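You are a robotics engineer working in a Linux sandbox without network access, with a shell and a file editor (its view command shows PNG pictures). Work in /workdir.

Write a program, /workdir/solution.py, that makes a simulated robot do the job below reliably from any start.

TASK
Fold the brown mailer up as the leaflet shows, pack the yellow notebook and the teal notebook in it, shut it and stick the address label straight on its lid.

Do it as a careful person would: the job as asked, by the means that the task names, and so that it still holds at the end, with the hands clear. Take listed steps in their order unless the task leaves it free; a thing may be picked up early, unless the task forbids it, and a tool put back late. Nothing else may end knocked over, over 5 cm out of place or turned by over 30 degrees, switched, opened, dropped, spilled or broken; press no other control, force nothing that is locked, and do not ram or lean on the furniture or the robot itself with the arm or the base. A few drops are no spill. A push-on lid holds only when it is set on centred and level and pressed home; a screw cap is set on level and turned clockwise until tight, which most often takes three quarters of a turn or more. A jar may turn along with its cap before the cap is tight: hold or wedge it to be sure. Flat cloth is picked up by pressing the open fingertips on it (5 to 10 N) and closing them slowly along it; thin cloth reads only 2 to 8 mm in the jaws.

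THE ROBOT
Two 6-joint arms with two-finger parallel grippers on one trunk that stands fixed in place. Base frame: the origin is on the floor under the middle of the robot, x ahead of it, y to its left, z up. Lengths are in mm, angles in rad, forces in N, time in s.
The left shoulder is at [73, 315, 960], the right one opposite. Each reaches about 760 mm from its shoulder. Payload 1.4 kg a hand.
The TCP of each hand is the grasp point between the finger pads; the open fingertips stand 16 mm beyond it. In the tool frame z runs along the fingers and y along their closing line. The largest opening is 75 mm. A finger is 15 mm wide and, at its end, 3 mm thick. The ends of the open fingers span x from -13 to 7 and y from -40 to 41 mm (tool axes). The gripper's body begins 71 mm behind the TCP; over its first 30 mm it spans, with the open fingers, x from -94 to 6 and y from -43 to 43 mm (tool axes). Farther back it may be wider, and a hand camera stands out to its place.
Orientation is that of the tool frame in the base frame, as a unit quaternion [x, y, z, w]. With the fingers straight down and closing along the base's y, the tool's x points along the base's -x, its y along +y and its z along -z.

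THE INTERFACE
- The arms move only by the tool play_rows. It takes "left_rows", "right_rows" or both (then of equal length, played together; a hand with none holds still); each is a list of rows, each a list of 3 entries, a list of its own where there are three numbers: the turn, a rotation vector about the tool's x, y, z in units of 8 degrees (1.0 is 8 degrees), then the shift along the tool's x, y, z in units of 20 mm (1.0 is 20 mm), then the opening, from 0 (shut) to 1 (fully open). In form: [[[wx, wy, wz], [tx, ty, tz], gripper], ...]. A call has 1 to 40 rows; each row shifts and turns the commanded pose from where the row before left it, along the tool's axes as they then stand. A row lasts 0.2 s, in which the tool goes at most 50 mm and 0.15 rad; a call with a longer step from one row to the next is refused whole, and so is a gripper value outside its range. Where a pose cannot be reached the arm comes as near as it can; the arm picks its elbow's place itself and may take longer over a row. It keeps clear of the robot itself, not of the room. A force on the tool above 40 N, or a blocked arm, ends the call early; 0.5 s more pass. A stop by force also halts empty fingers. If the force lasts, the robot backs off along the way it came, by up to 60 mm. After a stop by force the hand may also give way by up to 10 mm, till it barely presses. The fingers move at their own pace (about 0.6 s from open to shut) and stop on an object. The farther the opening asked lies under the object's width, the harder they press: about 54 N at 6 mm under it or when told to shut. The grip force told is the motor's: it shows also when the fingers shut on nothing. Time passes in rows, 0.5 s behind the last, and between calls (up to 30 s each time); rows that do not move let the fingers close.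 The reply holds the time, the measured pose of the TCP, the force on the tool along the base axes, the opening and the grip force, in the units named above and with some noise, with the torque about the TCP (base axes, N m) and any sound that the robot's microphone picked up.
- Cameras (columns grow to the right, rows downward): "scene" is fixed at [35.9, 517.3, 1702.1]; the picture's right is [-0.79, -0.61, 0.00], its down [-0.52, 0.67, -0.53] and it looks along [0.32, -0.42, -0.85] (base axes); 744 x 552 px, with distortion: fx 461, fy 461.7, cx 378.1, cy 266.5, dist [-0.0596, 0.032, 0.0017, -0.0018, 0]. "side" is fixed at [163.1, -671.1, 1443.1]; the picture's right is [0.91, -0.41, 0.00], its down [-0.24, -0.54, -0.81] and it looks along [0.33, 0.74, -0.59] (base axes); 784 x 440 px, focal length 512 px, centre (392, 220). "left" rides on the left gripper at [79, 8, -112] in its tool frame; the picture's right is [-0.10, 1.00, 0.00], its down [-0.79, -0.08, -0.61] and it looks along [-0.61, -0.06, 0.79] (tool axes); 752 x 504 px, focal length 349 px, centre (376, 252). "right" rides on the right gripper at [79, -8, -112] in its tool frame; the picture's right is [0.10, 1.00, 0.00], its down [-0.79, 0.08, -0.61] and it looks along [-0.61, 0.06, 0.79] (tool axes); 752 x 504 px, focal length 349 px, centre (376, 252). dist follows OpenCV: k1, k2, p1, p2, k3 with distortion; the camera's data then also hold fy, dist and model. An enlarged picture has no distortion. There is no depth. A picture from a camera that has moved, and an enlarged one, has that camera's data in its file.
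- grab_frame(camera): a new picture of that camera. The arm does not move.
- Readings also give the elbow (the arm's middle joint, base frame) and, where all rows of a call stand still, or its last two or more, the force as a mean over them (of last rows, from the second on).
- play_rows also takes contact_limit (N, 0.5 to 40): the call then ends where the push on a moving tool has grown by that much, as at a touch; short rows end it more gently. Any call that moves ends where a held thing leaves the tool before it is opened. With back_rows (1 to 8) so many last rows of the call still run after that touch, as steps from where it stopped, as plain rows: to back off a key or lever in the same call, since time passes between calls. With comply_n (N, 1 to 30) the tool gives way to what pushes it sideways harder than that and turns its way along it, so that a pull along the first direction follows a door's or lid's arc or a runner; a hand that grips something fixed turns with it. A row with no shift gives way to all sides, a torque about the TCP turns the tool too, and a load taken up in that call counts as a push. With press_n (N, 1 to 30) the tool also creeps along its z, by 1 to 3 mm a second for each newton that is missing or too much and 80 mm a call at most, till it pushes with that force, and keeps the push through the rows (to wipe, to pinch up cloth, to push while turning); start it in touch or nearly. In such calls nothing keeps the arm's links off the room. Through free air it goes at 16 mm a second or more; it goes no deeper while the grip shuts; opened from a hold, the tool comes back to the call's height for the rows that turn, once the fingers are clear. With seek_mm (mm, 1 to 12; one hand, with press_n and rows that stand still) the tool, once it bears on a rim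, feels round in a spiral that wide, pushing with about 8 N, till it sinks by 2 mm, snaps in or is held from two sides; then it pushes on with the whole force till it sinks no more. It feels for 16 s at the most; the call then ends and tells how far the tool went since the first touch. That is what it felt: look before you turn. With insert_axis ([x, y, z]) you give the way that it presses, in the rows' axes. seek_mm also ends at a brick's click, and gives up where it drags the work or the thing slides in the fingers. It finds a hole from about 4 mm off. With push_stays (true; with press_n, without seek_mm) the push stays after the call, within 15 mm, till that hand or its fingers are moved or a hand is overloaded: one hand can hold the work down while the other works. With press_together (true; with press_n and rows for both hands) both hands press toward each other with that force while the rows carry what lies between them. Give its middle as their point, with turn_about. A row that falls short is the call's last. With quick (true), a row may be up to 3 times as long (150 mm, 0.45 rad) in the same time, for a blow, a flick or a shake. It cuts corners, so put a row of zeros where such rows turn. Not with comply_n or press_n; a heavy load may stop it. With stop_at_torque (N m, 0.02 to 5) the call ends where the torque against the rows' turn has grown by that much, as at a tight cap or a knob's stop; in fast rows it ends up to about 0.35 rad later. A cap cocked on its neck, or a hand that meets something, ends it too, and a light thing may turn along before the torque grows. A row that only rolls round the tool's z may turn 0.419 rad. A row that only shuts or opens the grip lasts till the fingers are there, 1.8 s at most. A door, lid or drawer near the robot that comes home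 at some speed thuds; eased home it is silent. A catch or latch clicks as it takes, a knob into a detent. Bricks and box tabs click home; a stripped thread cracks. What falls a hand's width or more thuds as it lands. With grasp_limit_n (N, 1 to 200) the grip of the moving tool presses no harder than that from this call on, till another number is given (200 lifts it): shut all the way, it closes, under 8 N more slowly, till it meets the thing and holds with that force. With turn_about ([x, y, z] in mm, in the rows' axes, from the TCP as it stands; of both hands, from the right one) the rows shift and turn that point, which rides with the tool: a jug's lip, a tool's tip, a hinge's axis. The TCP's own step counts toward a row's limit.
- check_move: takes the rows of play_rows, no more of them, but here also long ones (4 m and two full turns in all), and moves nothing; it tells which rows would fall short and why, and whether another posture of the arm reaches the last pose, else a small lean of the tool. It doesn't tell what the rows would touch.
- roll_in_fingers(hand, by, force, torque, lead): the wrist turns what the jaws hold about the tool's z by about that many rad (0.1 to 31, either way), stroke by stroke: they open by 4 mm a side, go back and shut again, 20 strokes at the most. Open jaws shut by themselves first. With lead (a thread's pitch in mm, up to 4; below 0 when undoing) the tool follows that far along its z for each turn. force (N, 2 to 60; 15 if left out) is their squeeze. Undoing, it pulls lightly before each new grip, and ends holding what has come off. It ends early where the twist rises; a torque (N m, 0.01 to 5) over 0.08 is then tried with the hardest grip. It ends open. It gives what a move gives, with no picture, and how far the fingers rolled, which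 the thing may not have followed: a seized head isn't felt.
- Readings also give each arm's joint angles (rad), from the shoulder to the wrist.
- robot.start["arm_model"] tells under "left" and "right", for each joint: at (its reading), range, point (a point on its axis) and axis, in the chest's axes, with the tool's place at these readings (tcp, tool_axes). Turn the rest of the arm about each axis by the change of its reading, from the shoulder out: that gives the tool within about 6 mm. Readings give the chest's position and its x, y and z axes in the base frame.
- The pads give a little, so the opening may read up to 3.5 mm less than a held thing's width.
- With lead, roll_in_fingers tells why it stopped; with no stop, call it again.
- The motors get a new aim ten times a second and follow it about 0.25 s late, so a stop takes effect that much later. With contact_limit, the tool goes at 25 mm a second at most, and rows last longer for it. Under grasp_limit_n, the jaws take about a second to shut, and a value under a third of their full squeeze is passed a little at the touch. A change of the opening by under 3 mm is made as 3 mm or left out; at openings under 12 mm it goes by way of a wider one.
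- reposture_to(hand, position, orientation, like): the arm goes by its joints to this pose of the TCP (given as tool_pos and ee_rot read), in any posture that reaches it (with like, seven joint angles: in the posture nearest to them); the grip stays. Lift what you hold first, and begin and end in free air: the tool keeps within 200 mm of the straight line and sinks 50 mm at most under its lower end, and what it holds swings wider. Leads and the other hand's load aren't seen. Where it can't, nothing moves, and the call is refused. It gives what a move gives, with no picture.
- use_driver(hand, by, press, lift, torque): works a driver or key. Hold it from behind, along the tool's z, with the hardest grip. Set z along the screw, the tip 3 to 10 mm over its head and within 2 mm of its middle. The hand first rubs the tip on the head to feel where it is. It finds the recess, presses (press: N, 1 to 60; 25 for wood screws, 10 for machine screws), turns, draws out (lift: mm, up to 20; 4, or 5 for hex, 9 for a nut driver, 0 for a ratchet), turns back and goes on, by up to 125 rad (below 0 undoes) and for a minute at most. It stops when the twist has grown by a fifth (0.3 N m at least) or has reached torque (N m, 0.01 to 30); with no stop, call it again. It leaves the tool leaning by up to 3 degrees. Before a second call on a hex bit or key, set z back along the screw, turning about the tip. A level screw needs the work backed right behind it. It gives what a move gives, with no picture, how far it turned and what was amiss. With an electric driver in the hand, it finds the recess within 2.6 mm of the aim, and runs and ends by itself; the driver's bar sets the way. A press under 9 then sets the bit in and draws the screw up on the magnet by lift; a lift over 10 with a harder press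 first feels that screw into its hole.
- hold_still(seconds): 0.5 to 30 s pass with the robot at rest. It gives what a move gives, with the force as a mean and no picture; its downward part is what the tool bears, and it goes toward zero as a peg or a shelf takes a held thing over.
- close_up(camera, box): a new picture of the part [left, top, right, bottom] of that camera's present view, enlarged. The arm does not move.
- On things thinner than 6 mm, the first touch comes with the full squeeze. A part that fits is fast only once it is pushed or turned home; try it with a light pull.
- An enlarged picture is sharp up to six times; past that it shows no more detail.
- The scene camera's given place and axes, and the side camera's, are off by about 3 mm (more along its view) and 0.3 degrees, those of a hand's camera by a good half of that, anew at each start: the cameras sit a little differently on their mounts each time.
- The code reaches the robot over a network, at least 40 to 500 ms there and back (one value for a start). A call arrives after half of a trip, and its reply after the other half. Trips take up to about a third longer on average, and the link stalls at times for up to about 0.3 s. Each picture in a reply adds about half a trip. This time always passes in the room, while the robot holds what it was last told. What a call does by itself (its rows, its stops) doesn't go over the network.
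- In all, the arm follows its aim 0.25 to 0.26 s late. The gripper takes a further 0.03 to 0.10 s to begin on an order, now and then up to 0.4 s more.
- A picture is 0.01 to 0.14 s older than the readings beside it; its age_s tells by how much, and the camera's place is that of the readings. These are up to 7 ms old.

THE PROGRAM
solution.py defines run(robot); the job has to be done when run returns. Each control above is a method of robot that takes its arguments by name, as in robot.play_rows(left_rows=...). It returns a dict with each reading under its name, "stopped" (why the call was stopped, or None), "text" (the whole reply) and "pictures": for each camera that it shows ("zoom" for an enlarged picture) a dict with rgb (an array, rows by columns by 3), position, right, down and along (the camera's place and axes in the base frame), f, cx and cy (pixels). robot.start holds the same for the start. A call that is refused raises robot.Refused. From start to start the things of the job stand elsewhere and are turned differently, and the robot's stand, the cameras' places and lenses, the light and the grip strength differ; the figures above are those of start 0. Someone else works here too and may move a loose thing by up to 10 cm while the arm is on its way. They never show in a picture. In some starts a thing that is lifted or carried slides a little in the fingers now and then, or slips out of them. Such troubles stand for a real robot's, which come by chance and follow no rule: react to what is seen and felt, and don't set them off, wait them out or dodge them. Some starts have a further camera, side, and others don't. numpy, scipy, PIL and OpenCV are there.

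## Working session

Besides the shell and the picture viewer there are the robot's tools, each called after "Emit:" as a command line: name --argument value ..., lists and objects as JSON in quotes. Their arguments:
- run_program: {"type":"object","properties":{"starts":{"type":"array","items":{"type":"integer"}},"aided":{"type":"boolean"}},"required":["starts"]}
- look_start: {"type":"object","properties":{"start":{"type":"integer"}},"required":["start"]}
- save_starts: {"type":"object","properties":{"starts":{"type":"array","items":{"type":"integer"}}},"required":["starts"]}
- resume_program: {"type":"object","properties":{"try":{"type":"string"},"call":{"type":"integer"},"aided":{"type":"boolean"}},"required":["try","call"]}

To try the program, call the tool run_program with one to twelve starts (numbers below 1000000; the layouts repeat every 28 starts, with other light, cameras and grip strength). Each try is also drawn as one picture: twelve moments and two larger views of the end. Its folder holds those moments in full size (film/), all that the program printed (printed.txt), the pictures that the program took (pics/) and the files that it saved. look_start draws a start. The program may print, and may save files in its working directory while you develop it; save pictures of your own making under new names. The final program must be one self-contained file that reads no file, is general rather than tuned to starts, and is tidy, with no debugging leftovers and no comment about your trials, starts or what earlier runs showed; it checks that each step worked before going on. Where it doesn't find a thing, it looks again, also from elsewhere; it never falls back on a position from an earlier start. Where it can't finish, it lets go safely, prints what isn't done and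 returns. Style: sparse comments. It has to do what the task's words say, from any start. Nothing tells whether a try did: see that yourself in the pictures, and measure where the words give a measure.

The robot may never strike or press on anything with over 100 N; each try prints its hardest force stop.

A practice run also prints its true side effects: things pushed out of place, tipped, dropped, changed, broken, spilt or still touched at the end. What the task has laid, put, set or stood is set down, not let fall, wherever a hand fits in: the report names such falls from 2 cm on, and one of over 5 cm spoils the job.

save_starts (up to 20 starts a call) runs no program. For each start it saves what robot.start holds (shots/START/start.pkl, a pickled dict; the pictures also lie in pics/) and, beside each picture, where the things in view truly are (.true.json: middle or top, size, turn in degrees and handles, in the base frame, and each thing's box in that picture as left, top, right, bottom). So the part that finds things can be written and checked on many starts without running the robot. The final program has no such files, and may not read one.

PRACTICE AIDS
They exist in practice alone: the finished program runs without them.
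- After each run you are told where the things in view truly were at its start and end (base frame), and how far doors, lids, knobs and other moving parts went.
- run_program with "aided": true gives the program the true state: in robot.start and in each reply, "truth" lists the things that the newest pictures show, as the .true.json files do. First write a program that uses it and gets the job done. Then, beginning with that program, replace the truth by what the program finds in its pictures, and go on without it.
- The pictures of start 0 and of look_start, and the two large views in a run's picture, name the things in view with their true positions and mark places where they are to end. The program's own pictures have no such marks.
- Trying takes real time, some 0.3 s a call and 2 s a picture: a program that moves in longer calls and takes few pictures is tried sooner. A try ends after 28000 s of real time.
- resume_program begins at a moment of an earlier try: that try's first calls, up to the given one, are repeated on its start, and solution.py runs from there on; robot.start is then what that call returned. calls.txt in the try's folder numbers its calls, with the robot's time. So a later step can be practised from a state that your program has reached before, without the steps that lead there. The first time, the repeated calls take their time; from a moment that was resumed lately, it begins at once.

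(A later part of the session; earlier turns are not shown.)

```bash
cd /workdir && cat job.py
```

```text
def at(R, p, tip=TIP):
    """The tool pose with orientation R that has a point of the tool at p."""
    return pose(R, np.asarray(p, float) - R @ np.asarray(tip, float))


def up(height):
    return pose(None, height * Z)


def tool(toward, lean, camera):
    """Fingers leaning from straight down toward a bearing, the camera at another bearing (degrees)."""
    a, t, c = np.radians([toward, lean, camera])
    return rot(t * np.array([np.sin(a), -np.cos(a), 0])) @ aim(-Z, [np.cos(c), np.sin(c), 0])


def standing(R, p, opening=0.0, tip=TIP):
    """Like at, with the lowest point of the fingers at the height of p."""
    T = at(R, p, tip)
    return up(p[2] - lowest([(f, T @ pose(None, [0, s * 37.5 * opening, 0])) for s in (1, -1) for f in FINGERS[s]])) @ T


def station(frame, T, opening=0.0, push=0 * Z):
    """A tool pose and its push, given in a frame that may be a mirror image."""
    return frame @ T @ np.diag([1, np.sign(np.linalg.det(frame)), 1, 1]), opening, frame[:3, :3] @ push


FRONT, BACK, SIDE = pose(rot(Z * np.pi), -62.5 * Y), pose(None, 62.5 * Y), pose(rot(-Z * np.pi / 2), 98.2 * X)


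def radial(angle):
    """Along a flap folded by an angle about the x axis, and square to it in the way it folds."""
    c, s = np.cos(np.radians(angle)), np.sin(np.radians(angle))
    return np.array([0, c, s]), np.array([0, -s, c])


def bearing(angle, inward, forward):
    along, square = radial(angle)
    return forward * square - inward * along


def pusher(angle, length, depth, lean, camera=0, x=0.0, slant=0.0, width=0.0):
    """The leading finger behind such a flap, reaching in under its edge by depth."""
    along, square = radial(angle)
    gape = np.radians(max(0, 83 - lean - angle))
    p = x * X + (length - depth * np.cos(gape)) * along - (1.5 + depth * np.sin(gape)) * square
    R = rot(-X * np.radians(lean)) @ tool(180, slant, camera)
    T = at(R, p, [0, -(2.5 + width / 2) * np.sign(R[1, 1]), 16])
    return up(max(0, -1.5 - lowest([(FINGERS[s][0], T) for s in (1, -1)]))) @ T


def against(name, P, T):
    """T moved square to a panel at P until the shut fingers touch its outer face."""
    points = apply(inv(P) @ T, np.vstack([TIP] + [f.points for s in (1, -1) for f in FINGERS[s][:2]]))
    near = CARD[name].distance(points * [1, 1, 0]) < 0
    return pose(None, P[:3, 2] * (-1.5 - points[near | (np.arange(len(points)) == 0), 2].max())) @ T

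BOOK = block((-73, 73), (-4, 4), (-47, 47))


class Job:
    side = 1  #DEV
    def __init__(self, robot):
        self.rig = Mover(robot)
        self.eyes = Eyes(self.rig)
        self.side = 1
        self.B, self.angles = None, dict.fromkeys(list(PANELS)[1:], 0.0)

    def update(self):
        self.rig.things['mailer'] = card_solids(self.B, self.angles)

    def calibrate(self):
        self.B, views = self.eyes.calibrate()
        self.update()

    def look(self):
        self.fake_look()

    def put(self, hand, T, opening, force, height=30):
        self.rig.travel(hand, up(height) @ T, opening)
        self.rig.go(hand, (up(4) @ T, opening, 0 * Z), (T, opening, -force * Z), step=10)

    def lift(self, *hands, height=35):
        now = {h: self.rig[h].true() for h in hands}
        self.rig.follow({h: [(T, None, 0 * Z), up(height) @ T] for h, T in now.items()}, step=15)

    def drag(self, way, force):
        """Slides the mailer along as much of a way (poses of its floor) as one stroke allows."""
        rig, options = self.rig, []
        for hand in HANDS:
            for x, y, camera in np.ndindex(3, 6, 12):
                T = standing(tool(0, 0, 30 * camera), [50 * x - 50, 40 * y - 30, 1.5], 1.0)
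                slack = []
                for B in way:
                    slack.append(min(rig[hand].slack(B @ T), ((B @ T)[0, 3] - self.rim - 45) / 100))
                    if slack[-1] < 0.1:
                        break
                n = int(np.sum(np.array(slack) >= 0.1))
                if n > 1:
                    options.append((n + min(*slack[:n], 0.4) - np.hypot(50 * x - 50, 40 * y - 80) / 400, n, hand, T))
        for _, n, hand, T in sorted(options, key=lambda o: -o[0]):
            around = rig.around(hand, ['mailer'])
            if all(rig.room(hand, rig[hand].joints_for(up(1) @ B @ T), 1, around) > 3 for B in way[:n]):
                break
        else:
            raise Stuck('no hand reaches the mailer')
        self.put(hand, way[0] @ T, 1, force)
        stations = []
        for A, B in zip(way, way[1:n]):
            move = (B @ T - A @ T)[:3, 3]
            turn = 37 * abs(wrap(yaw_of(B) - yaw_of(A)))
            stations.append((B @ T, 1, force * (0.45 * move / np.hypot(np.linalg.norm(move), turn) - Z)))
        rig.go(hand, *stations, step=16, turn=0.12, rest=1)
        self.note('dragged', hand)  #DEV
        self.lift(hand)
        self.B = way[n - 1]
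        self.update()
        return hand

    def move_to(self, x, y, yaw, force=10):
        self.rim = 270
        goal = flat_pose(x, y, np.radians(yaw))
        self.rig.park(self.drag([blend(self.B, goal, s) for s in np.linspace(0, 1, 8)], force))
        self.look()

    def frame(self, side):
        return self.B @ np.diag([side, 1., 1, 1])

    def hold(self, hand, frame, mates, best, spread, push):
        """Presses shut fingers on the card, clear of the other arm's coming postures."""
        way = lambda x, y, *turn: station(frame, standing(tool(*turn), [x, y, 1.5]), 0, push)
        found = way(*self.rig.choose(hand, lambda *x: [(way(*x), *mate) for mate in mates], best, spread))
        self.put(hand, found[0], 0, -push[2])
        self.rig.go(hand, found)

    def sweep(self, hand, frame, way, angle, end, force, most, step=16):
        """Pushes a flap round its crease; way(angle, force) is the station there. Returns the angle and force reached."""
        arm = self.rig[hand]
        for _ in range(int((end - angle) / step) + 5):
            target = min(angle + step, end)
            if not self.rig.go(hand, way(target, force), step=8):
                break
            goal, tip = (apply(inv(frame) @ T, arm.tip) for T in (arm.goal, arm.bent()))
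            lag = np.degrees(wrap(np.arctan2(goal[2], goal[1]) - np.arctan2(tip[2], tip[1])))
            self.note(f'sweep {target:.0f} lag {lag:.0f} rho {np.hypot(*tip[1:]):.0f}/{np.hypot(*goal[1:]):.0f} R {force:.1f}')  #DEV
            angle, force = target - lag, np.clip(force + 0.002 * lag * np.hypot(*goal[1:]), 0, most)
            if target == end and lag < 3:
                break
        return angle, force

    def edge(self, frame, panel, point):
        """Angle and distance of a point of a panel, seen from the crease of a frame."""
        p = apply(inv(frame) @ panel_poses(self.B, self.angles)[panel], point)
        return np.degrees(np.arctan2(p[2], p[1])), np.hypot(*p[1:])

    def card(self, *skip, **angles):
        """The card to keep clear of; the upright lid may be pushed back a little."""
        return card_solids(self.B, {**self.angles, 'back': min(self.angles['back'], 78), **angles}, skip)

    def prier(self, frame, length, x, tilt=8.0, slant=0.0):
        """Stations at which the pad of an open finger bears on the cut edge of a flap."""
        def way(angle, force=0, inward=0, away=0 * Z):
            along, square = radial(angle)
            T = at(rot(-X * np.radians(tilt)) @ tool(180, slant, 0), x * X + length * along - 1.5 * square + away, TIP - 37.5 * Y)
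            return station(frame, T, 1, bearing(angle, inward, force))
        return way

    def pry(self, hand, way, tops, force):
        """Lifts a flat flap by friction: a little, so that the pad can get below its edge, then far enough to leave a set."""
        rig = self.rig
        rig.travel(hand, way(0, 0, 0, [0, 8, 25])[0], 1)
        for top in tops:
            rig.go(hand, way(0, 0, 0, [0, 8, 4]), way(0, -5, 0, [0, 8, 0]), step=7, rest=1)
            rig.go(hand, way(0, -4, 3, [0, 8, 0]), *[way(0, -4, 7.5)] * 2, way(0, -4, 6.5), way(0, 0, 6.5), step=5, rest=1)
            arc = np.linspace(0, top, int(top / 6) + 1)[1:]
            rig.go(hand, *[way(angle, force * min(1, angle / 15), np.interp(angle, [16, 28], [6.5, 3.5])) for angle in arc], step=10, rest=8)
            self.note('pried', hand)  #DEV
            rig.go(hand, way(0.4 * top, 0, 2), way(0.4 * top), way(0.4 * top, 0, 0, [0, 12, 0]), step=14)
            self.note('let go')  #DEV
        rig.go(hand, way(0.4 * top, 0, 0, [0, 12, 30]), step=14)

    def pry_front(self):
        """One finger stands on the floor while the other squeezes the wall's edge and tips it up."""
        rig, frame = self.rig, self.frame(self.side)
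        way = lambda x, tilt, width=60, force=22, inward=0: station(frame, at(tool(-90, tilt, 0), [x, 0.5 * width - 77, 1.5], TIP - width / 2 * Y), width / 75, inward * Y - force * Z)
        hand, (x, top) = rig.either(lambda x, top: [(way(x, tilt), []) for tilt in (0, top)], [55, 28], [25, 4])
        rig.travel(hand, up(25) @ way(x, -3, 75)[0], 1)
        for _ in range(4):
            rig[hand].tip = TIP - 22 * self.side * Y
            rig.go(hand, (up(4) @ way(x, -3, 75)[0], 1, 0 * Z), way(x, -3, 75, 22, 4), step=10)
            rig.jaws(hand, 0.7, grasp_limit_n=19)
            self.note(f"shut {rig.reply[hand + '_grasp_force']}", hand)  #DEV
            rig[hand].tip = TIP - 45 * self.side * Y
            T, _, push = way(x, top, 66, 21, 4)
            rig.go(hand, (T, 0.7, push), turn=0.065)
            self.note(f"pried {rig.reply[hand + '_grasp_force']}", hand)  #DEV
            rig.go(hand, way(x, top, 75, 0), up(18) @ way(x, top, 75)[0], up(18) @ way(x, -3, 75)[0], grasp_limit_n=200)
            self.look()
            frame = self.frame(self.side)
            if self.angles['front'] > 14:
                break
        rig[hand].tip = TIP
        self.lift(hand)

    def fold_back(self):
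        rig, hand, frame = self.rig, HANDS[self.side > 0], self.frame(self.side) @ BACK
        length, first = 212.5, 10

        def way(angle, force, inward=0, away=0 * Z):
            T = pusher(angle, length, np.interp(angle, [60, 85, 105, 130], [first, 40, 75, 174]), np.interp(angle, [0, 30, 90], [10, 20, 35]), 0, 20)
            return station(frame, pose(None, away) @ T, 0, bearing(angle, inward, force))

        mates = [(rig.bodies(hand, way(angle, force)), self.card('floor', back=min(angle, 143))) for angle, force in ((155, 10), (110, 2))]
        rig.travel(hand, way(0, 0, 0, [0, 10, 110])[0], 1)
        self.hold(other(hand), self.frame(self.side), mates, [20, -30, 110, 42, 20], [30, 5, 25, 8, 30], np.array([0, 2, -21]))
        for _ in range(4):
            rig[hand].tip = TIP - 37.5 * self.side * Y
            self.pry(hand, self.prier(frame, 212.5, 20), (10, 36), 1.3)
            rig[hand].tip = TIP
            self.look()
            frame = self.frame(self.side) @ BACK
            start, length = self.edge(frame, 'tuck', [0, 275, 0])
            if start > 3:
                break
        else:
            raise Stuck('the lid does not come up')
        first = np.clip(length * np.sin(np.radians(start)) - 3, 4, 18)
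        rig.go(hand, way(start, 0, 0, [0, 18, 30]), way(start, 0, 0, [0, 18, 0]), way(start, 0), step=10)
        self.note('under', hand, other(hand))  #DEV
        self.sweep(hand, frame, way, start, 105, 1.3, 2.4, step=20)
        rig.go(hand, *[way(angle, force, 0.7 * force) for angle, force in ((110, 1.9), (117, 2.6), (124, 3.8), (130, 5.5))], step=10, rest=1)
        self.note('slid', hand, other(hand))  #DEV
        self.sweep(hand, frame, way, 130, 155, 6, 12, step=12)
        rig.wait(10)
        self.note('over', hand, other(hand))  #DEV
        rig.go(hand, way(130, 3), *[way(angle, 0) for angle in (118, 105, 90)], way(90, 0, 0, [0, 30, 60]), step=16)
        self.lift(other(hand), height=60)
        self.look()

    def fold_front(self):
        rig, hand, frame = self.rig, HANDS[self.side < 0], self.frame(self.side) @ FRONT
        start = self.angles['front']
        assert start > 8  #DEV
        depth = np.clip(48 * np.sin(np.radians(start)) - 3, 4, 12)

        def way(angle, force, inward=None, away=0 * Z):
            T = pusher(angle, 48, np.interp(angle, [60, 90], [depth, 10]), np.interp(angle, [20, 140], [18, 30]), 180, 40, -10)
            return station(frame, pose(None, away) @ T, 0, bearing(angle, np.interp(angle, [25, 60], [5, 0]) if inward is None else inward, force))

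        rig.travel(hand, way(start, 0, 0, [0, 40, 70])[0], 0)
        mates = [(rig.bodies(hand, way(angle, 7)), self.card('floor', 'outerL', 'outerR', front=angle)) for angle in (150, 20, 50, 90, 130)]
        self.hold(other(hand), self.frame(self.side), mates, [60, 15, 200, 15, 0], [30, 20, 90, 20, 80], np.array([0, -4.5, -24]))
        rig.travel(hand, way(start, 0, 0, [0, 12, 20])[0], 0)
        rig.go(hand, way(start, 0, 0, [0, 12, 0]), way(start, 0), step=5)
        self.note('touch', hand, other(hand))  #DEV
        self.sweep(hand, frame, way, start, 155, 5, 12)
        rig.wait(8)
        self.note('over', hand, other(hand))  #DEV
        rig.go(hand, way(130, 3), way(105, 0), way(82, 0), way(82, 0, 0, [0, 15, 40]), step=15)
        self.lift(other(hand), height=60)
        self.look()

    def carry(self, way):
        """Takes the mailer by its front wall and slides it along as much of a way as one stroke allows."""
        rig, angle = self.rig, self.angles['front']
        grip = lambda x, slant, camera, lean: FRONT @ at(rot(X * np.radians(angle - 90 + lean)) @ tool(0, slant, 180 * (camera > 0)), x * X + 24 * radial(angle + lean)[0])
        for n in range(len(way), 1, -1):
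            moments = [(way[n - 1], 38), (way[0], 38)] + [(B, 0) for B in way[:n]]
            make = lambda *x: [((up(rise) @ B @ grip(*x), 0.3, 0 * Z), card_solids(B, self.angles, ['front'])) for B, rise in moments]
            try:
                hand, found = rig.either(make, [0, 0, 0, 12], [55, 25, 50, 10])
                break
            except Stuck:
                if n == 2:
                    raise
        T = grip(*found)
        above = up(38) @ T
        rig.travel(hand, self.B @ above, 0.5)
        rig.go(hand, self.B @ T)
        rig.jaws(hand, 0, grasp_limit_n=20)
        self.note('gripped', hand)  #DEV
        rig.go(hand, *[B @ T for B in way[1:n]], step=18, rest=2)
        self.B = way[n - 1]
        self.update()
        rig.jaws(hand, 0.5, grasp_limit_n=200)
        rig.go(hand, self.B @ above)
        rig.park(hand)
        self.look()
        return n == len(way)

    def turn(self, x, y, yaw):
        goal = flat_pose(x, y, np.radians(yaw))
        while not self.carry([blend(self.B, goal, s) for s in np.linspace(0, 1, 5)]):
            pass

    def seen_from(self, side):
        """The angles of the mailer, mirrored if side is -1."""
        swap = str.maketrans('LR', 'RL') if side < 0 else {}
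        return {name.translate(swap): angle for name, angle in self.angles.items()}

    def touch(self, side, name, point, R, force=0, rise=0, **angles):
        """The station at which shut fingers push on the outer face of a panel."""
        P = panel_poses(np.eye(4), {**self.seen_from(side), **angles})[name]
        T = against(name, P, at(R, apply(P, [*point, -1.5])))
        return station(self.frame(side), up(rise) @ T, 0, force * P[:3, 2])

    def ear_way(self, side, name, toward, lean, camera, turn):
        sign = 1 if name == 'bear' else -1
        return lambda angle, *push: self.touch(side, name + 'R', (135, 86 * sign), tool(toward, lean, camera - sign * turn * angle), *push, **{name + 'R': angle})

    def flap_way(self, side, first):
        frame = self.frame(side) @ SIDE

        def way(angle, force, inward=0, away=0 * Z):
            width = np.interp(angle, [50, 90], [0, 52])
            lean, slant = np.interp(angle, [10, 40, 90, 160], [14, 20, 20, 0]), np.interp(angle, [10, 70], [12, 33])
            T = pusher(angle, 101, np.interp(angle, [50, 90], [first, 15]), lean, 0, np.interp(angle, [10, 80], [30, 4]), slant, width)
            return station(frame, pose(None, away) @ T, width / 75, bearing(angle, inward, force))
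        return way

    def roll_way(self, side, angle, force, outward=0):
        T = pusher(angle, 53, np.interp(angle, [90, 180], [13, 16]), np.interp(angle, [90, 160], [20, 0]), 0, 4, 33, 52)
        return station(self.frame(side) @ SIDE @ up(48), T, 52 / 75, bearing(angle, outward, force))

    def wipe_way(self, side, height, force=0, inner=None, tilt=0.0):
        inner, outer = inner or np.interp(height, [30, 52], [-26, -35]), np.interp(height, [36, 45], [3, 15]) + 0.6 * tilt
        T = at(rot(X * np.radians(tilt)) @ tool(180, 33, 0), [4, (inner + outer) / 2, height])
        return station(self.frame(side) @ SIDE, T, (outer - inner) / 75, -force * Z - np.interp(height, [25, 45], [0, 1]) * Y)

    def fold_ears(self, side):
        rig, hand, tag = self.rig, HANDS[side > 0], 'LR'[side > 0]
        holder = [-55, -20, 25, 26, 310]
        mate = rig.bodies(other(hand), station(self.frame(side), standing(tool(*holder[2:]), [*holder[:2], 1.5]), 0, -20 * Z))
        behind = {name: self.angles[name + tag] - 20 for name in ('bear', 'fear')}
        ears, mates = {}, [rig.bodies(hand, s) for s in (self.roll_way(side, 185, 5), self.wipe_way(side, 12, 5), self.roll_way(side, 120, 5))]
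        for name in ('bear', 'fear'):
            make = lambda *x: [(self.ear_way(side, name, *x)(angle, 1.5), mate, self.card(name + tag, 'floor', back=self.angles['back'])) for angle in (148, behind[name], 40, 100)]
            found = rig.choose(hand, make, [135, 28, 212, 0.1] if name == 'bear' else [130, 22, 208, 0.3], [25, 9, 16, 0.2])
            ears[name] = self.ear_way(side, name, *found)
            mates += [rig.bodies(hand, ears[name](angle, 1.5)) for angle in (148, 90)]
        rig.park(hand)
        card = self.card('floor', back=self.angles['back'])
        if self.angles['outer' + 'RL'[side > 0]] < 80:
            card += self.card('floor', back=92, lid=self.angles['lid'] + 8)
        self.hold(other(hand), self.frame(side), [(m, card) for m in mates], holder, [20, 20, 50, 12, 45], np.array([2.5, 0, -18]))
        for name, ear in ears.items():
            rig.travel(hand, ear(behind[name], 0, 45)[0], 0)
            rig.go(hand, ear(behind[name]), *[ear(angle, 1.1) for angle in np.linspace(behind[name] + 20, 145, 10)], step=9, rest=1)
            rig.wait(5)
            self.note('ear', hand)  #DEV
            rig.go(hand, ear(125, 0.5), ear(100, 0), ear(100, 0, 55), step=15)
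            self.angles[name + tag] = 85
            self.update()
        self.look()
        assert min(self.angles['fear' + tag], self.angles['bear' + tag]) > 75  #DEV

    def straighten(self, side):
        """Pushes the long walls upright, so that their ears don't stand in the way of the side wall."""
        rig, hand, now = self.rig, HANDS[side > 0], self.angles
        mate = rig.bodies(other(hand))
        for name, point, before, after, force, toward in (
                ('front', (62, -99), dict(front=now['front'] - 16), dict(front=91), 3.5, 90),
                ('tuck', (55, 262), dict(back=now['back'] - 5), dict(back=92, lid=now['lid'] + 8), 0.8, 90)):
            way = lambda R, *push, **angles: self.touch(side, name, point, R, *push, **angles)
            moments = ((0, 30, before), (force, 0, after), (0, 0, before))
            make = lambda *x: [(way(tool(*x), *push, **angles), mate, card_solids(self.B, {**now, **angles}, [name])) for *push, angles in moments]
            R = tool(*rig.choose(hand, make, [toward, 20, 240], [70, 20, 80]))
            rig.travel(hand, way(R, 0, 30, **before)[0], 0)
            rig.go(hand, way(R, **before), way(R, force, **after), step=7, rest=4)
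            self.note('straight', hand)  #DEV
            rig.go(hand, way(R, **before), way(R, 0, 30, **before), step=10)
        self.look()

    def raise_side(self, side):
        rig, hand = self.rig, HANDS[side > 0]
        for _ in range(4):
            frame = self.frame(side) @ SIDE
            rig[hand].tip = TIP - 37.5 * side * Y
            self.pry(hand, self.prier(frame, 101, 40, 8, 8), (14, 38), 1.7)
            rig[hand].tip = TIP
            self.look()
            start, _ = self.edge(frame, 'inner' + 'LR'[side > 0], [199.2 * side, 0, 0])
            if start > 5:
                break
        else:
            raise Stuck('a side flap does not come up')
        way = self.flap_way(side, np.clip(101 * np.sin(np.radians(start)) - 3, 4, 15))
        rig.go(hand, way(start, 0, 0, [0, 15, 30]), way(start, 0, 0, [0, 15, 0]), way(start, 0), step=10)
        self.note('under', hand, other(hand))  #DEV
        self.sweep(hand, frame, way, start, 90, 1.8, 4, step=20)
        self.snap((60 * side, 0, 40), 130)  #DEV
        assert self.now()['outer' + 'LR'[side > 0]] > 70 or 'Fake' in str(rig.robot.r)  #DEV

    def roll_side(self, side):
        rig, hand, clicks = self.rig, HANDS[side > 0], self.rig.clicks
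        rig.go(hand, *[self.roll_way(side, *moment) for moment in ((90, 2), (120, 2.7), (150, 3), (170, 3, -0.5), (180, 3, -1))], step=7, rest=1)
        self.note('rolled', hand)  #DEV
        rig.go(hand, *[self.wipe_way(side, height, 3) for height in (52, 44, 34, 22, 12)], self.wipe_way(side, 12, 1), step=6, rest=1)
        self.note('wiped', hand)  #DEV
        rig.jaws(hand, 0, grasp_limit_n=25)
        for tilt, force in ((0, 0), (0, -3), (6, 0), (12, 5), (12, 12)):
            rig.go(hand, (self.wipe_way(side, 12, 0, -9, tilt)[0], 0, -force * Z), rest=3)
            self.note(f'tilt {tilt} {force}', hand)  #DEV
        rig.go(hand, (self.wipe_way(side, 12, 0, -9)[0], 0, 0 * Z))
        rig.jaws(hand, 0.5, grasp_limit_n=200)
        ridge = lambda height, force=0: station(self.frame(side) @ SIDE, standing(tool(180, 33, 0), [4, -3.4, height]), 0, -force * Z)
        rig.go(hand, ridge(62)[0], step=14)
        rig.jaws(hand, 0)
        rig.go(hand, ridge(50), ridge(49.5, 14), rest=8)
        self.note('ridge', hand)  #DEV
        rig.go(hand, ridge(50), ridge(100), step=15)
        self.lift(other(hand), height=70)
        self.look()
        return rig.clicks > clicks

    def pack(self, name):
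        """Stands a notebook in the mailer and lowers it along the front finger."""
        rig, hand, arm, book = self.rig, 'left', self.rig['left'], self.books[name]
        floor = 1.5 + 8 * (2 - len(self.books))
        grip = lambda slant: at(tool(0, slant, 180), [0, 0, 23])
        leaning = lambda angle, rise=0, back=56: self.B @ pose(rot(X * np.radians(angle)), [0, back, floor + 3 + rise]) @ pose(None, 47 * Z)

        def ladder(slant, angle, lean, depth, width, away=0 * Z):
            R = rot(X * np.radians(lean)) @ grip(slant)[:3, :3]
            T = at(R, apply(inv(self.B) @ leaning(angle), [0, -3.5, 47]) + away, TIP - depth * unit(rot(Y * np.radians(slant)).T @ Z) - width / 2 * Y)
            return station(self.B, T, width / 75)

        rungs = ((40, 40, 24, 14), (42, 36, 22, 30), (55, 22, 20, 50), (68, 13, 15, 60), (80, 10, 8, 62), (80, 8, 8, 62, [0, -7, 0]), (80, 8, 8, 62, [0, -7, 70]))
        del rig.things[name]
        make = lambda slant: [((T @ grip(slant), 0.4, 0 * Z), self.card('floor')) for T in (up(105) @ book, book, leaning(40, 60, 45))] + [(ladder(slant, *r), []) for r in rungs[2:5]]
        _, (slant,) = rig.either(make, [20], [20], [hand])
        G = grip(slant)
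        rig.travel(hand, up(45) @ book @ G, 0.45)
        rig.go(hand, book @ G, rest=2)
        rig.jaws(hand, 0, grasp_limit_n=40)
        self.note('gripped', hand)  #DEV
        arm.load = [(BOOK, inv(G))]
        rig.go(hand, up(30) @ book @ G, up(105) @ book @ G, step=15)
        rig.travel(hand, leaning(40, 60, 45) @ G, 0)
        self.note('above', hand)  #DEV
        rig.go(hand, leaning(40, 6, 50) @ G, leaning(40) @ G, rest=2)
        self.snap((0, 0, 40), 200, ('scene',))  #DEV
        arm.load = []
        for r in rungs:
            rig.go(hand, ladder(slant, *r), step=10, grasp_limit_n=200)
            self.note(f'rung {r[0]} ' + self.told(name), hand)  #DEV
        del self.books[name]
        rig.park(hand)
        self.look()

    def clasp(self, side, name, point, heading, opening, force=0, back=0, **angles):
        """The station with a panel between the jaws; heading is the fingers' direction in the flat blank."""
        P = panel_poses(np.eye(4), {**self.seen_from(side), **angles})[name]
        way = rot(Z * np.radians(heading))
        return station(self.frame(side), P @ at(aim(way @ X, way @ Y), np.array([*point, 0]) - back * way @ X), opening, -force * Z)

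    def fold_wing(self, side):
        rig, hand, tag = self.rig, HANDS[side > 0], 'LR'[side > 0]
        way = lambda heading, angle, *rest: self.clasp(side, 'wingR', (110, 192), heading, *rest, wingR=angle)
        start = self.angles['wing' + tag]
        make = lambda heading: [(way(heading, angle, *rest), self.card('wing' + tag, 'lid', 'tuck')) for angle, *rest in ((145, 0, 5), (start, 0.6, 0, 45), (75, 0, 5))]
        _, (heading,) = rig.either(make, [224], [8], [hand])
        rig.travel(hand, way(heading, start, 0.6, 0, 45)[0], 0.6)
        rig.go(hand, way(heading, start, 0.6), rest=2)
        rig.jaws(hand, 0, grasp_limit_n=45)
        self.note('gripped', hand)  #DEV
        for angle in (30, 60, 90, 120, 145):
            rig.go(hand, *[way(heading, a, 0, 5) for a in (angle - 15, angle)], rest=1)
            self.note(f'twist {angle}', hand)  #DEV
        rig.wait(8)
        self.snap((0, 0, 100), 200)  #DEV
        rig.go(hand, way(heading, 130, 0, 5), way(heading, 110, 0, 3), way(heading, 88, 0))
        rig.jaws(hand, 0.35, grasp_limit_n=200)
        rig.go(hand, way(heading, 88, 0.35, 0, 45))
        self.angles['wing' + tag] = 88
        self.update()
        rig.park(hand)
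        self.look()

    def fold_tuck(self):
        rig, lid = self.rig, self.angles['lid']
        way = lambda angle, *rest: self.clasp(1, 'tuck', (15, 243), 235, *rest, tuck=angle, lid=lid - angle / 3.5)
        hand = 'right'
        rig.park(other(hand))
        rig.travel(hand, way(0, 0.6, 0, 45)[0], 0.6)
        rig.go(hand, way(0, 0.6), rest=2)
        rig.jaws(hand, 0, grasp_limit_n=45)
        self.note('gripped', hand)  #DEV
        for angle in (30, 60, 90, 112):
            rig.go(hand, *[way(a, 0, 5) for a in (angle - 12, angle)], rest=1)
            self.note(f'pitch {angle}', hand)  #DEV
        rig.wait(5)
        self.snap((0, 0, 100), 200)  #DEV
        way = lambda angle, *rest: self.clasp(1, 'tuck', (15, 243), 235, *rest, tuck=angle, lid=lid - 5)
        rig.go(hand, way(65, 0))
        rig.jaws(hand, 0.35, grasp_limit_n=200)
        rig.go(hand, way(65, 0.35, 0, 50))
        self.angles['tuck'] = 65
        self.update()
        self.look()

    def pinch_tuck(self):
        rig, hand, lid = self.rig, 'right', self.angles['lid']

        def way(angle, force=0, rise=0, lid=lid, opening=None):
            along, square = radial(angle)
            P = panel_poses(np.eye(4), {**self.angles, 'lid': lid, 'tuck': 0})['tuck'] @ pose(None, 232 * Y)
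            tip = 33 * along - 1.5 * square + rise * Y
            width = tip[2] + np.interp(angle, [100, 140], [14, 4])
            R = rot(-Z * np.radians(35)) @ aim(-Y, X)
            T = P @ at(R, tip + 10 * X + 3 * Y, TIP + width / 2 * Y * np.sign(R[2, 1]))
            push = force * unit(P[:3, :3] @ (square - 1.2 * unit(tip + 121 * Y)))
            return station(self.B, T, width / 75 if opening is None else opening, push)

        start = self.angles['tuck']
        rig.travel(hand, way(start, 0, 25)[0], way(start)[1])
        rig.go(hand, way(start))
        for angle in (75, 90, 105, 120, 135, 145):
            rig.go(hand, way(max(angle, start), 4.5), step=6, rest=1)
            self.note(f'arc {angle}', hand)  #DEV
        rig.go(hand, way(150, 2))
        rig.jaws(hand, 0, grasp_limit_n=25)
        self.note('pinched', hand)  #DEV
        for angle in np.linspace(lid, 55, 5):
            rig.go(hand, way(172, 3, 0, angle, 0), rest=1)
            self.note(f'lid {angle:.0f}', hand)  #DEV
        self.snap((0, 0, 100), 200)  #DEV
        rig.go(hand, way(172, 2, 0, 40, 0), way(172, 0, 0, 27, 0))
        rig.go(hand, way(150, 0, 0, 27), way(110, 0, 0, 27), way(90, 0, 25, 27), grasp_limit_n=200)
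        self.angles.update(tuck=100, lid=27)
        self.update()
        self.look()

    def shut(self):
        rig, hand = self.rig, 'right'

        def way(angle, force=0, rise=0, inward=0):
            P = panel_poses(np.eye(4), {**self.angles, 'lid': angle})['lid']
            T = at(tool(np.interp(angle, [20, 70], [175, 150]), np.interp(angle, [20, 70], [40, 22]), 340), apply(P, [10, 215, -1.5 - rise]))
            return station(self.B, against('lid', P, T) if rise == 0 else T, 0, force * P[:3, 2] - inward * P[:3, 1])

        start = self.angles['lid']
        rig.travel(hand, way(start, 0, 25)[0], 0)
        rig.go(hand, way(start))
        for angle in np.linspace(start + 8, 92, 8):
            rig.go(hand, way(angle, 1.5, 0, np.interp(angle, [30, 70], [1, 0])), step=8, rest=1)
            self.note(f'lid {angle:.0f}', hand)  #DEV
        self.snap((0, 0, 60), 170)  #DEV
        for force in (5, 10):
            rig.go(hand, way(92, force), rest=5)
            self.note(f'press {force}', hand)  #DEV
        rig.wait(8)
        rig.go(hand, way(92), way(80), way(60), way(60, 0, 40), step=8)
        self.note('off', hand)  #DEV
        self.look()
        rig.park(hand)
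        self.look()
```

```bash
cd /workdir && cat solid.py plan.py dev.py
```

```text
class Solid:
    """A convex body: its faces, and points along its edges."""

    def __init__(self, corners, step=9.0):
        corners = np.asarray(corners, float)
        hull = ConvexHull(corners)
        self.corners = corners[hull.vertices]
        self.faces = np.unique(np.round(hull.equations, 4), axis=0)
        points = [self.corners]
        for i, (tri, near) in enumerate(zip(hull.simplices, hull.neighbors)):
            for k, j in enumerate(near):
                if j > i and hull.equations[i, :3] @ hull.equations[j, :3] < 0.999:
                    a, b = corners[np.delete(tri, k)]
                    points.append(np.linspace(a, b, int(np.linalg.norm(b - a) / step) + 2)[1:-1])
        self.points = np.vstack(points)
        self.centre = (corners.min(0) + corners.max(0)) / 2
        self.radius = np.linalg.norm(corners - self.centre, axis=1).max()

    def distance(self, P):
        return (P @ self.faces[:, :3].T + self.faces[:, 3]).max(-1)


def block(xs, ys, zs, step=14.0):
    return Solid([(x, y, z) for x in xs for y in ys for z in zs], step)


def drum(a, b, r):
    a, b = np.array(a, float), np.array(b, float)
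    u = unit(np.cross(b - a, [0.3, 0.5, 0.8]))
    v = np.cross(unit(b - a), u)
    return Solid([p + r * (u * np.cos(t) + v * np.sin(t)) for p in (a, b) for t in np.arange(10) * np.pi / 5], 25)


def _finger(s):
    cuts = [(16, -6, 3.0), (-12, -31, 6.5), (-45, -64, 20.5), (-56, -93, 23.5), (-70, -93, 23.5)]
    return [Solid([(x, s * y, z) for z, x0, t in pair for x in (x0, 6.5) for y in (0, t)], 5 + 3 * i)
            for i, pair in enumerate(zip(cuts, cuts[1:]))]


FINGERS = {s: _finger(s) for s in (1, -1)}
PALM = [block((-94, 6.5), (-43, 43), (-92, -64)), drum((-44, 0, -92), (-44, 0, -200), 31), block((-94, -70), (-15, 15), (-111, -92))]
CAMERA = {s: [block((70, 101), (8 * s - 13, 8 * s + 13), (-139, -106)), block((-16, 72), (8 * s - 6, 8 * s + 6), (-131, -119))] for s in (1, -1)}
WRIST = [drum((280, 0, 250), (358, 0, 250), 36), drum((265, -38, 324), (265, 38, 324), 36), block((265, 345), (-32, 32), (260, 345), 25)]
FOREARM = block((10, 250), (-32, 32), (285, 358), 25)
UPPER_ARM = [block((-15, 55), (-35, 35), (0, 264), 40), drum((20, -64, 264), (20, 64, 264), 58), drum((20, -55, 0), (20, 55, 0), 60)]


def hand_solids(arm, T, opening, q=None, whole=False):
    """The hand at true pose T, with its wrist and forearm, as (solid, pose) pairs."""
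    parts = [(f, T @ pose(None, [0, s * 37.5 * opening, 0])) for s in (1, -1) for f in FINGERS[s]]
    parts += [(p, T) for p in PALM + CAMERA[arm.s]]
    links = arm.links(arm.ik(T)[0] if q is None else q)
    at = pose(None, arm.base)
    parts += [(w, links[3] @ at) for w in WRIST] + [(FOREARM, links[2] @ at)]
    return parts + [(u, links[1] @ at) for u in UPPER_ARM if whole]


def gap(first, second, far=40.0):
    """About the least distance between two sets of (solid, pose); far if it is more than that."""
    if not first or not second:
        return far
    ca, cb = (np.array([T[:3, :3] @ s.centre + T[:3, 3] for s, T in parts]) for parts in (first, second))
    apart = np.linalg.norm(ca[:, None] - cb, axis=2) - np.add.outer([s.radius for s, _ in first], [s.radius for s, _ in second])
    for k in np.argsort(apart, axis=None):
        i, j = divmod(k, len(second))
        if apart[i, j] >= far:
            break
        (a, A), (b, B) = first[i], second[j]
        D = inv(B) @ A
        far = min(far, b.distance(apply(D, a.points)).min(), a.distance(apply(inv(D), b.points)).min())
    return far


def lowest(parts):
    return min((s.corners @ T[2, :3]).min() + T[2, 3] for s, T in parts)


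CARD = {k: Solid([p + d * Z for p in v[3] for d in (-1.5, 1.5)], 6) for k, v in PANELS.items()}


def card_solids(B, angles, skip=()):
    return [(CARD[k], T) for k, T in panel_poses(B, angles).items() if k not in skip]


STAND = [(block((-100, 160), (-420, 420), (833, 893), 30), np.eye(4))]


TABLE = 760.0
RANDOM = np.random.default_rng(1)


class Stuck(Exception):
    pass


def other(hand):
    return HANDS[hand == 'left']


def optimise(score, lo, hi, tries=120, enough=np.inf):
    """Random search for the best score within bounds."""
    lo, hi = np.array(lo, float), np.array(hi, float)
    best = (score((lo + hi) / 2), (lo + hi) / 2)
    for k in range(2 * tries):
        if best[0] >= enough:
            break
        if k < tries:
            x = lo + (hi - lo) * RANDOM.random(len(lo))
        else:
            x = np.clip(best[1] + (hi - lo) * RANDOM.normal(size=len(lo)) * 0.15 * (2.1 - k / tries), lo, hi)
        best = max(best, (score(x), x), key=lambda pair: pair[0])
    return best


class Mover(Rig):
    """A rig that knows what stands around it and finds free ways."""

    def __init__(self, robot):
        super().__init__(robot)
        self.things = {'stand': STAND}

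    def body(self, hand, q=None, opening=None):
        arm = self[hand]
        q = arm.q if q is None else q
        q = q + arm.sag(q)
        T = arm.true(q)
        return hand_solids(arm, T, arm.grip if opening is None else opening, q + arm.errors[:6], True) + [(s, T @ P) for s, P in arm.load]

    def around(self, hand, skip=()):
        return [part for name, parts in self.things.items() if name not in skip for part in parts] + self.body(other(hand))

    def room(self, hand, q, opening, around, far=30.0):
        parts = self.body(hand, q, opening)
        moving = parts[:17] + parts[20:]
        return min(gap(moving, around, far), gap(parts[:13], parts[17:20], far), lowest(moving) - TABLE)

    def way_to(self, hand, T, opening, margin=14.0):
        """Joint angles along a free way from here to T, or None."""
        arm, around = self[hand], self.around(hand)
        ends = [arm.q, arm.joints_for(T)]
        near = [min(margin, self.room(hand, q, opening, around) - 1) for q in ends]
        reach = np.array([450, 400, 300, 200, 180, 100])

        def free(a, b):
            n = int(np.abs(b - a) @ reach / 22) + 1
            for k in sorted(range(1, n + 1), key=lambda k: -(k & -k)):
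                q = a + (b - a) * k / n
                need = min([margin] + [m + np.abs(q - e) @ reach / 12 for m, e in zip(near, ends)])
                if self.room(hand, q, opening, around, margin) < need:
                    return False
            return True

        if free(*ends):
            return ends
        trees = [[[q]] for q in ends]
        for k in range(700):
            mine, theirs = trees[k % 2], trees[1 - k % 2]
            way = mine[RANDOM.integers(len(mine))]
            lift = pose(None, (RANDOM.normal(size=3) * 0.5 + Z) * RANDOM.uniform(20, 150))
            q = arm.ik(lift @ arm.fk(way[-1]))[0] + RANDOM.normal(size=6) * RANDOM.choice([0, 20, 60]) / reach
            q = np.clip(q + (ends[1 - k % 2] - q) * RANDOM.random(6) * (k % 3 == 2), arm.LO + 0.1, arm.HI - 0.1)
            if q[2] < 0.45 or abs(arm.fk(q)[1, 3]) > 500 or not free(way[-1], q):
                continue
            mine.append(way + [q])
            for rest in sorted(theirs, key=lambda w: np.abs(w[-1] - q) @ reach)[:3]:
                if free(q, rest[-1]):
                    way = (mine[-1] + rest[::-1])[::-1 if k % 2 else 1]
                    for i in range(len(way) - 2, 0, -1):
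                        if free(way[i - 1], way[i + 1]):
                            del way[i]
                    return way

    def travel(self, hand, T, opening=None, rest=1, pace=1.0):
        arm = self[hand]
        opening = arm.grip if opening is None else opening
        way = self.way_to(hand, T, max(opening, arm.grip)) or self.way_to(hand, T, opening, 6.0)
        if way is None:
            raise Stuck(f'the {hand} hand finds no free way')
        plan = []
        for a, b in zip(way, way[1:]):
            poses = [arm.fk(a + (b - a) * s) for s in np.linspace(0, 1, 9)]
            steps = [inv(A) @ B for A, B in zip(poses, poses[1:])]
            n = int(8 / pace * max(max(np.linalg.norm(D[:3, 3]) / 34, np.linalg.norm(rotvec(D[:3, :3])) / 0.12) for D in steps)) + 1
            plan += [(a + (b - a) * min(k / n, 1), opening, np.zeros(3)) for k in range(1, n + 2)]
        arm.goal = T
        return self.drive({hand: plan}, max(rest - 1, 0))

    def bodies(self, hand, station=None):
        """The arm as it truly stands at a station (or now), and as it is commanded there."""
        arm = self[hand]
        if station is None:
            return self.body(hand), hand_solids(arm, arm.cmd, arm.grip, whole=True)
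        T, opening, push = station
        q = arm.joints_for(T)
        return self.body(hand, q, opening), hand_solids(arm, arm.command(q, push, 0), opening, whole=True)

    def clearance(self, hand, station, mate, card, far=20.0):
        """The least of the room around the hand and its reach to spare (both about in mm)."""
        far = min(far, 100 * self[hand].slack(station[0]))
        if far < 0:
            return far - 30
        real, told = self.bodies(hand, station)
        things = [part for name, parts in self.things.items() if name != 'mailer' for part in parts]
        for first, second in ((real[:17] + real[20:], things + mate[0]), (told[:19], mate[1][:19]), (told[:17], STAND), (told[:13], told[17:20])):
            far = min(far, gap(first, second, max(far, 1)))
        far = min(far, 5 + 2 * gap(real[:17], card, max(far / 2 - 2.5, 1)))
        twist = np.linalg.norm(rotvec(real[8][1][:3, :3].T @ told[8][1][:3, :3]))
        return min(far, lowest(real[8:17]) - TABLE + 5, 200 * (0.42 - twist))

    def fit(self, hand, make, best, spread):
        """make(*numbers) gives (station, the other arm, card to keep clear of) for moments of a move. Finds numbers near the best that leave room."""
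        best, spread, top = np.array(best, float), np.array(spread, float), [-np.inf]

        def score(x):
            cost, room = 3 * np.linalg.norm((x - best) / np.maximum(spread, 1e-9)), 20
            for moment in make(*x):
                room = min(room, self.clearance(hand, *moment, max(room, 1)))
                if room - cost < top[0]:
                    break
            top[0] = max(top[0], room - cost)
            return room - cost

        mark, x = optimise(score, best - spread, best + spread, enough=17.5)
        room = min(self.clearance(hand, *moment) for moment in make(*x))
        print('fit', hand, x, round(room, 1))  #DEV
        return mark if room > 5 else -np.inf, x

    def choose(self, hand, make, best, spread):
        mark, x = self.fit(hand, make, best, spread)
        if mark == -np.inf:
            raise Stuck(f'there is no room for the {hand} hand')
        return x

    def either(self, make, best, spread, hands=HANDS):
        """Like choose, for a move of one hand alone; make gives (station, card). Parks the other hand and returns the better one too."""
        found = {}
        for h in hands:
            mate = self.bodies(other(h), (self.home(other(h)), 1, 0 * Z))
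            found[h] = self.fit(h, lambda *x: [(s, mate, card) for s, card in make(*x)], best, spread)
            if found[h][0] >= 17.5:
                break
        hand = max(found, key=lambda h: found[h][0])
        if found[hand][0] == -np.inf:
            raise Stuck('there is no room for a hand')
        self.park(other(hand))
        return hand, found[hand][1]

    def home(self, hand):
        return pose(aim([0.3, 0, -1], -X), [290, 370 * self[hand].s, 1010])

    def park(self, hand):
        if np.abs(self[hand].true() - self.home(hand)).max() > 15:
            self.travel(hand, self.home(hand))


import pickle, time, io, base64, zlib, traceback
_out=[]
def print(*a): _out.append(' '.join(str(x) for x in a))
class Log:
    def __init__(s,robot):
        s.r=robot; s.start=robot.start; s.Refused=robot.Refused; s.n=0; s.truth={}; s.fresh=set(); s.log=[('start',{},s.strip(robot.start))]
    def strip(s,r):
        s.fresh={t['name'] for t in r.get('truth',[])}
        for t in r.get('truth',[]): s.truth[t['name']]=t
        d={k:v for k,v in r.items() if k!='pictures'}
        d['pictures']={c:{k:v for k,v in p.items() if k!='rgb'} for c,p in r.get('pictures',{}).items()}
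        return d
    def __getattr__(s,n):
        f=getattr(s.r,n)
        def g(**k):
            r=f(**k); s.n+=1
            for l in r.get('text','').split('\n'):
                if 'out of reach' in l or 'sound' in l or 'stopped' in l or 'heard' in l or 'click' in l: print(f'  [{s.n}]',l[:12],'..',l[-110:])
            s.log.append((n,k,s.strip(r))); return r
        return g
def freeze(obj):
    class P(pickle.Pickler):
        def persistent_id(s,o):
            if isinstance(o,Log): return 'robot'
            if isinstance(o,type) and globals().get(o.__name__) is o and o is not Rot: return 'c'+o.__name__
            if isinstance(o,np.ndarray) and o.size>150000: return 'big'
    b=io.BytesIO(); P(b,4).dump(obj); return zlib.compress(b.getvalue())
def thaw(data,robot):
    class U(pickle.Unpickler):
        def persistent_load(s,p): return robot if p=='robot' else None if p=='big' else globals()[p[1:]]
    return U(io.BytesIO(zlib.decompress(data))).load()
SHORT={'front wall':'front','back wall':'back','lid':'lid','tuck flap':'tuck'}
for _s,_t in (('right','R'),('left','L')):
    SHORT.update({_s+' '+a:b+_t for a,b in (('front ear','fear'),('back ear','bear'),('outer wall','outer'),('wall top','top'),('inner wall','inner'),('lid wing','wing'))})
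def true_state(truth,fresh=None):
    m=truth['brown mailer']; A={}; P=[[0,0,0]]; Q=[m['centre']]
    for k,t in truth.items():
        if k[13:] in SHORT: A[SHORT[k[13:]]]=t['now']
    for k,t in truth.items():
        n=SHORT.get(k[13:])
        if n and PANELS[n][0]=='floor' and (fresh is None or k in fresh): P.append(PANELS[n][1]); Q.append(t['pivot'])
    P,Q=np.array(P,float),np.array(Q,float); y0=np.radians(m['yaw'])
    x,_=solve(lambda x:(apply(flat_pose(*x),P)-Q)[:,:2].ravel(),[*m['centre'][:2],y0],[.1,.1,.001],(np.r_[m['centre'][:2],y0],[9,9,.015]),scale=1)
    return flat_pose(*x),A
def felt(a):
    links=a.links(a.q); tip=apply(links[-1]@a.tool,TIP)
    J=np.array([np.cross(T[:3,:3]@ax,tip-apply(T,p))/1000 for T,ax,p in zip(links,a.axes,a.points)])
    tau=a.STIFF*(a.ik(a.cmd)[0]-a.q-a.DRAG*a.way); w=1/(a.STIFF*a.DRAG)
    return np.linalg.lstsq(J*w[:,None],tau*w,rcond=None)[0]
class Dev(Job):
    G=np.eye(4); CAMS=('scene','side')
    def note(s,tag,*hands):
        r=s.rig.robot; rep=s.rig.reply; t=f"{tag} #{r.n} t={rep['t']:.0f}"
        if 'brown mailer' in r.truth:
            B,A=true_state(r.truth,r.fresh); B=s.G@B; m=r.truth['brown mailer']
            t+=f" B=({B[0,3]:.1f},{B[1,3]:.1f},{np.degrees(yaw_of(B)):.1f}"+(f" z{m['centre'][2]:.0f} t{m['tilt']}" if m['tilt'] or m['centre'][2]>762 else '')+") "
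            old=s.__dict__.setdefault('said',{})
            t+=' '.join(f'{k}={v:.0f}' for k,v in A.items() if abs(v-old.get(k,0))>.9); old.update({k:v for k,v in A.items() if abs(v-old.get(k,0))>.9})
        for h in hands:
            a=s.rig[h]; R=s.B[:3,:3]
            e=(apply(a.true(),TIP)-apply(a.goal,TIP))@R if a.goal is not None else None
            t+=f" |{h[0]} e={e} F={felt(a)@R} w={a.width:.0f}"
        print(t)
    def now(s):
        r=s.rig.robot
        if 'Fake' not in str(type(r.r)):
            B,A=true_state(r.truth,r.fresh); s.B=s.G@B; s.angles.update(A); s.update()
        return s.angles
    def snap(s,p=(0,30,30),size=260,cams=('scene','side')):
        for c in cams:
            if c in s.eyes.fixed or c in HANDS: s.eyes.shoot(c,apply(s.B,p),size)
    def fake_look(s):
        s.snap(size=330,cams=s.CAMS); r=s.rig.robot
        B,A=true_state(r.truth,r.fresh); s.B=s.G@B; s.angles.update(A); s.update()
    def told(s,name):
        t=s.rig.robot.truth.get(name+' notebook'); return f"{apply(inv(s.B)@s.G,t['centre'])} tilt{t['tilt']}"
    def fake_books(s):
        T=s.rig.robot.truth; h=T['sample holder']; R=rot(Z*np.radians(h['yaw']+90))
        s.books={n:s.G@pose(R,T[n+' notebook']['centre']) for n in ('teal','yellow')}
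        s.rig.things['holder']=[(block((-60,60),(-52,52),(-16,17)),s.G@pose(R,h['centre']))]
        for n,B in s.books.items(): s.rig.things[n]=[(BOOK,B)]
    def fake_survey(s):
        r=s.rig.robot; s.snap(size=600); T=r.truth; s.G=s.B@inv(true_state(T)[0])
        f=lambda t:s.G@pose(rot(Z*np.radians(t['yaw'])),t['centre'])
        if 'sample holder' in T: s.rig.things['holder']=[(block((-52,52),(-60,60),(-16,17)),f(T['sample holder'])),(block((-35,35),(-73,73),(-8,86)),f(T['sample holder']))]
        if 'address label' in T: s.rig.things['feeder']=[(block((-60,60),(-45,100),(-75,1)),f(T['address label']))]
        s.update()
_shoot=Eyes.shoot
def shoot(eyes,camera,*a,**k):
    v=_shoot(eyes,camera,*a,**k); r=eyes.robot
    SHOTS.append(dict(n=r.n,camera=camera,T=v.T,gain=v.gain,q={h:(eyes.rig[h].q,eyes.rig[h].width,eyes.rig[h].errors) for h in HANDS},truth=dict(r.truth),fresh=r.fresh))
    return v
SHOTS=[]; Eyes.shoot=shoot
def run(robot):
    robot=Log(robot); job=None
    try:
        if STATE:
            job,robot.n,robot.truth,done=thaw(base64.b64decode(STATE),robot); job.rig.take(robot.start); robot.strip(robot.start)
        else: job,done=Dev(robot),[]
        for step in STEPS[STEPS.index(done[-1])+1 if done else 0:]:
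            print('==',step); t=time.time(); eval('job.'+step+('' if '(' in step else '()')); done.append(step)
            job.rig.take(robot.hold_still(seconds=.5)); job.note(f'done {time.time()-t:.0f}s')
            open(f'ck_{len(done)}_{robot.n}.pkl','wb').write(freeze((job,robot.n,robot.truth,done)))
    except Exception: print(traceback.format_exc()[-900:])
    finally:
        pickle.dump(robot.log,open('log.pkl','wb')); pickle.dump((SHOTS,job and job.G),open('shots.pkl','wb')); open('notes.txt','w').write('\n'.join(_out)+'\n')
```

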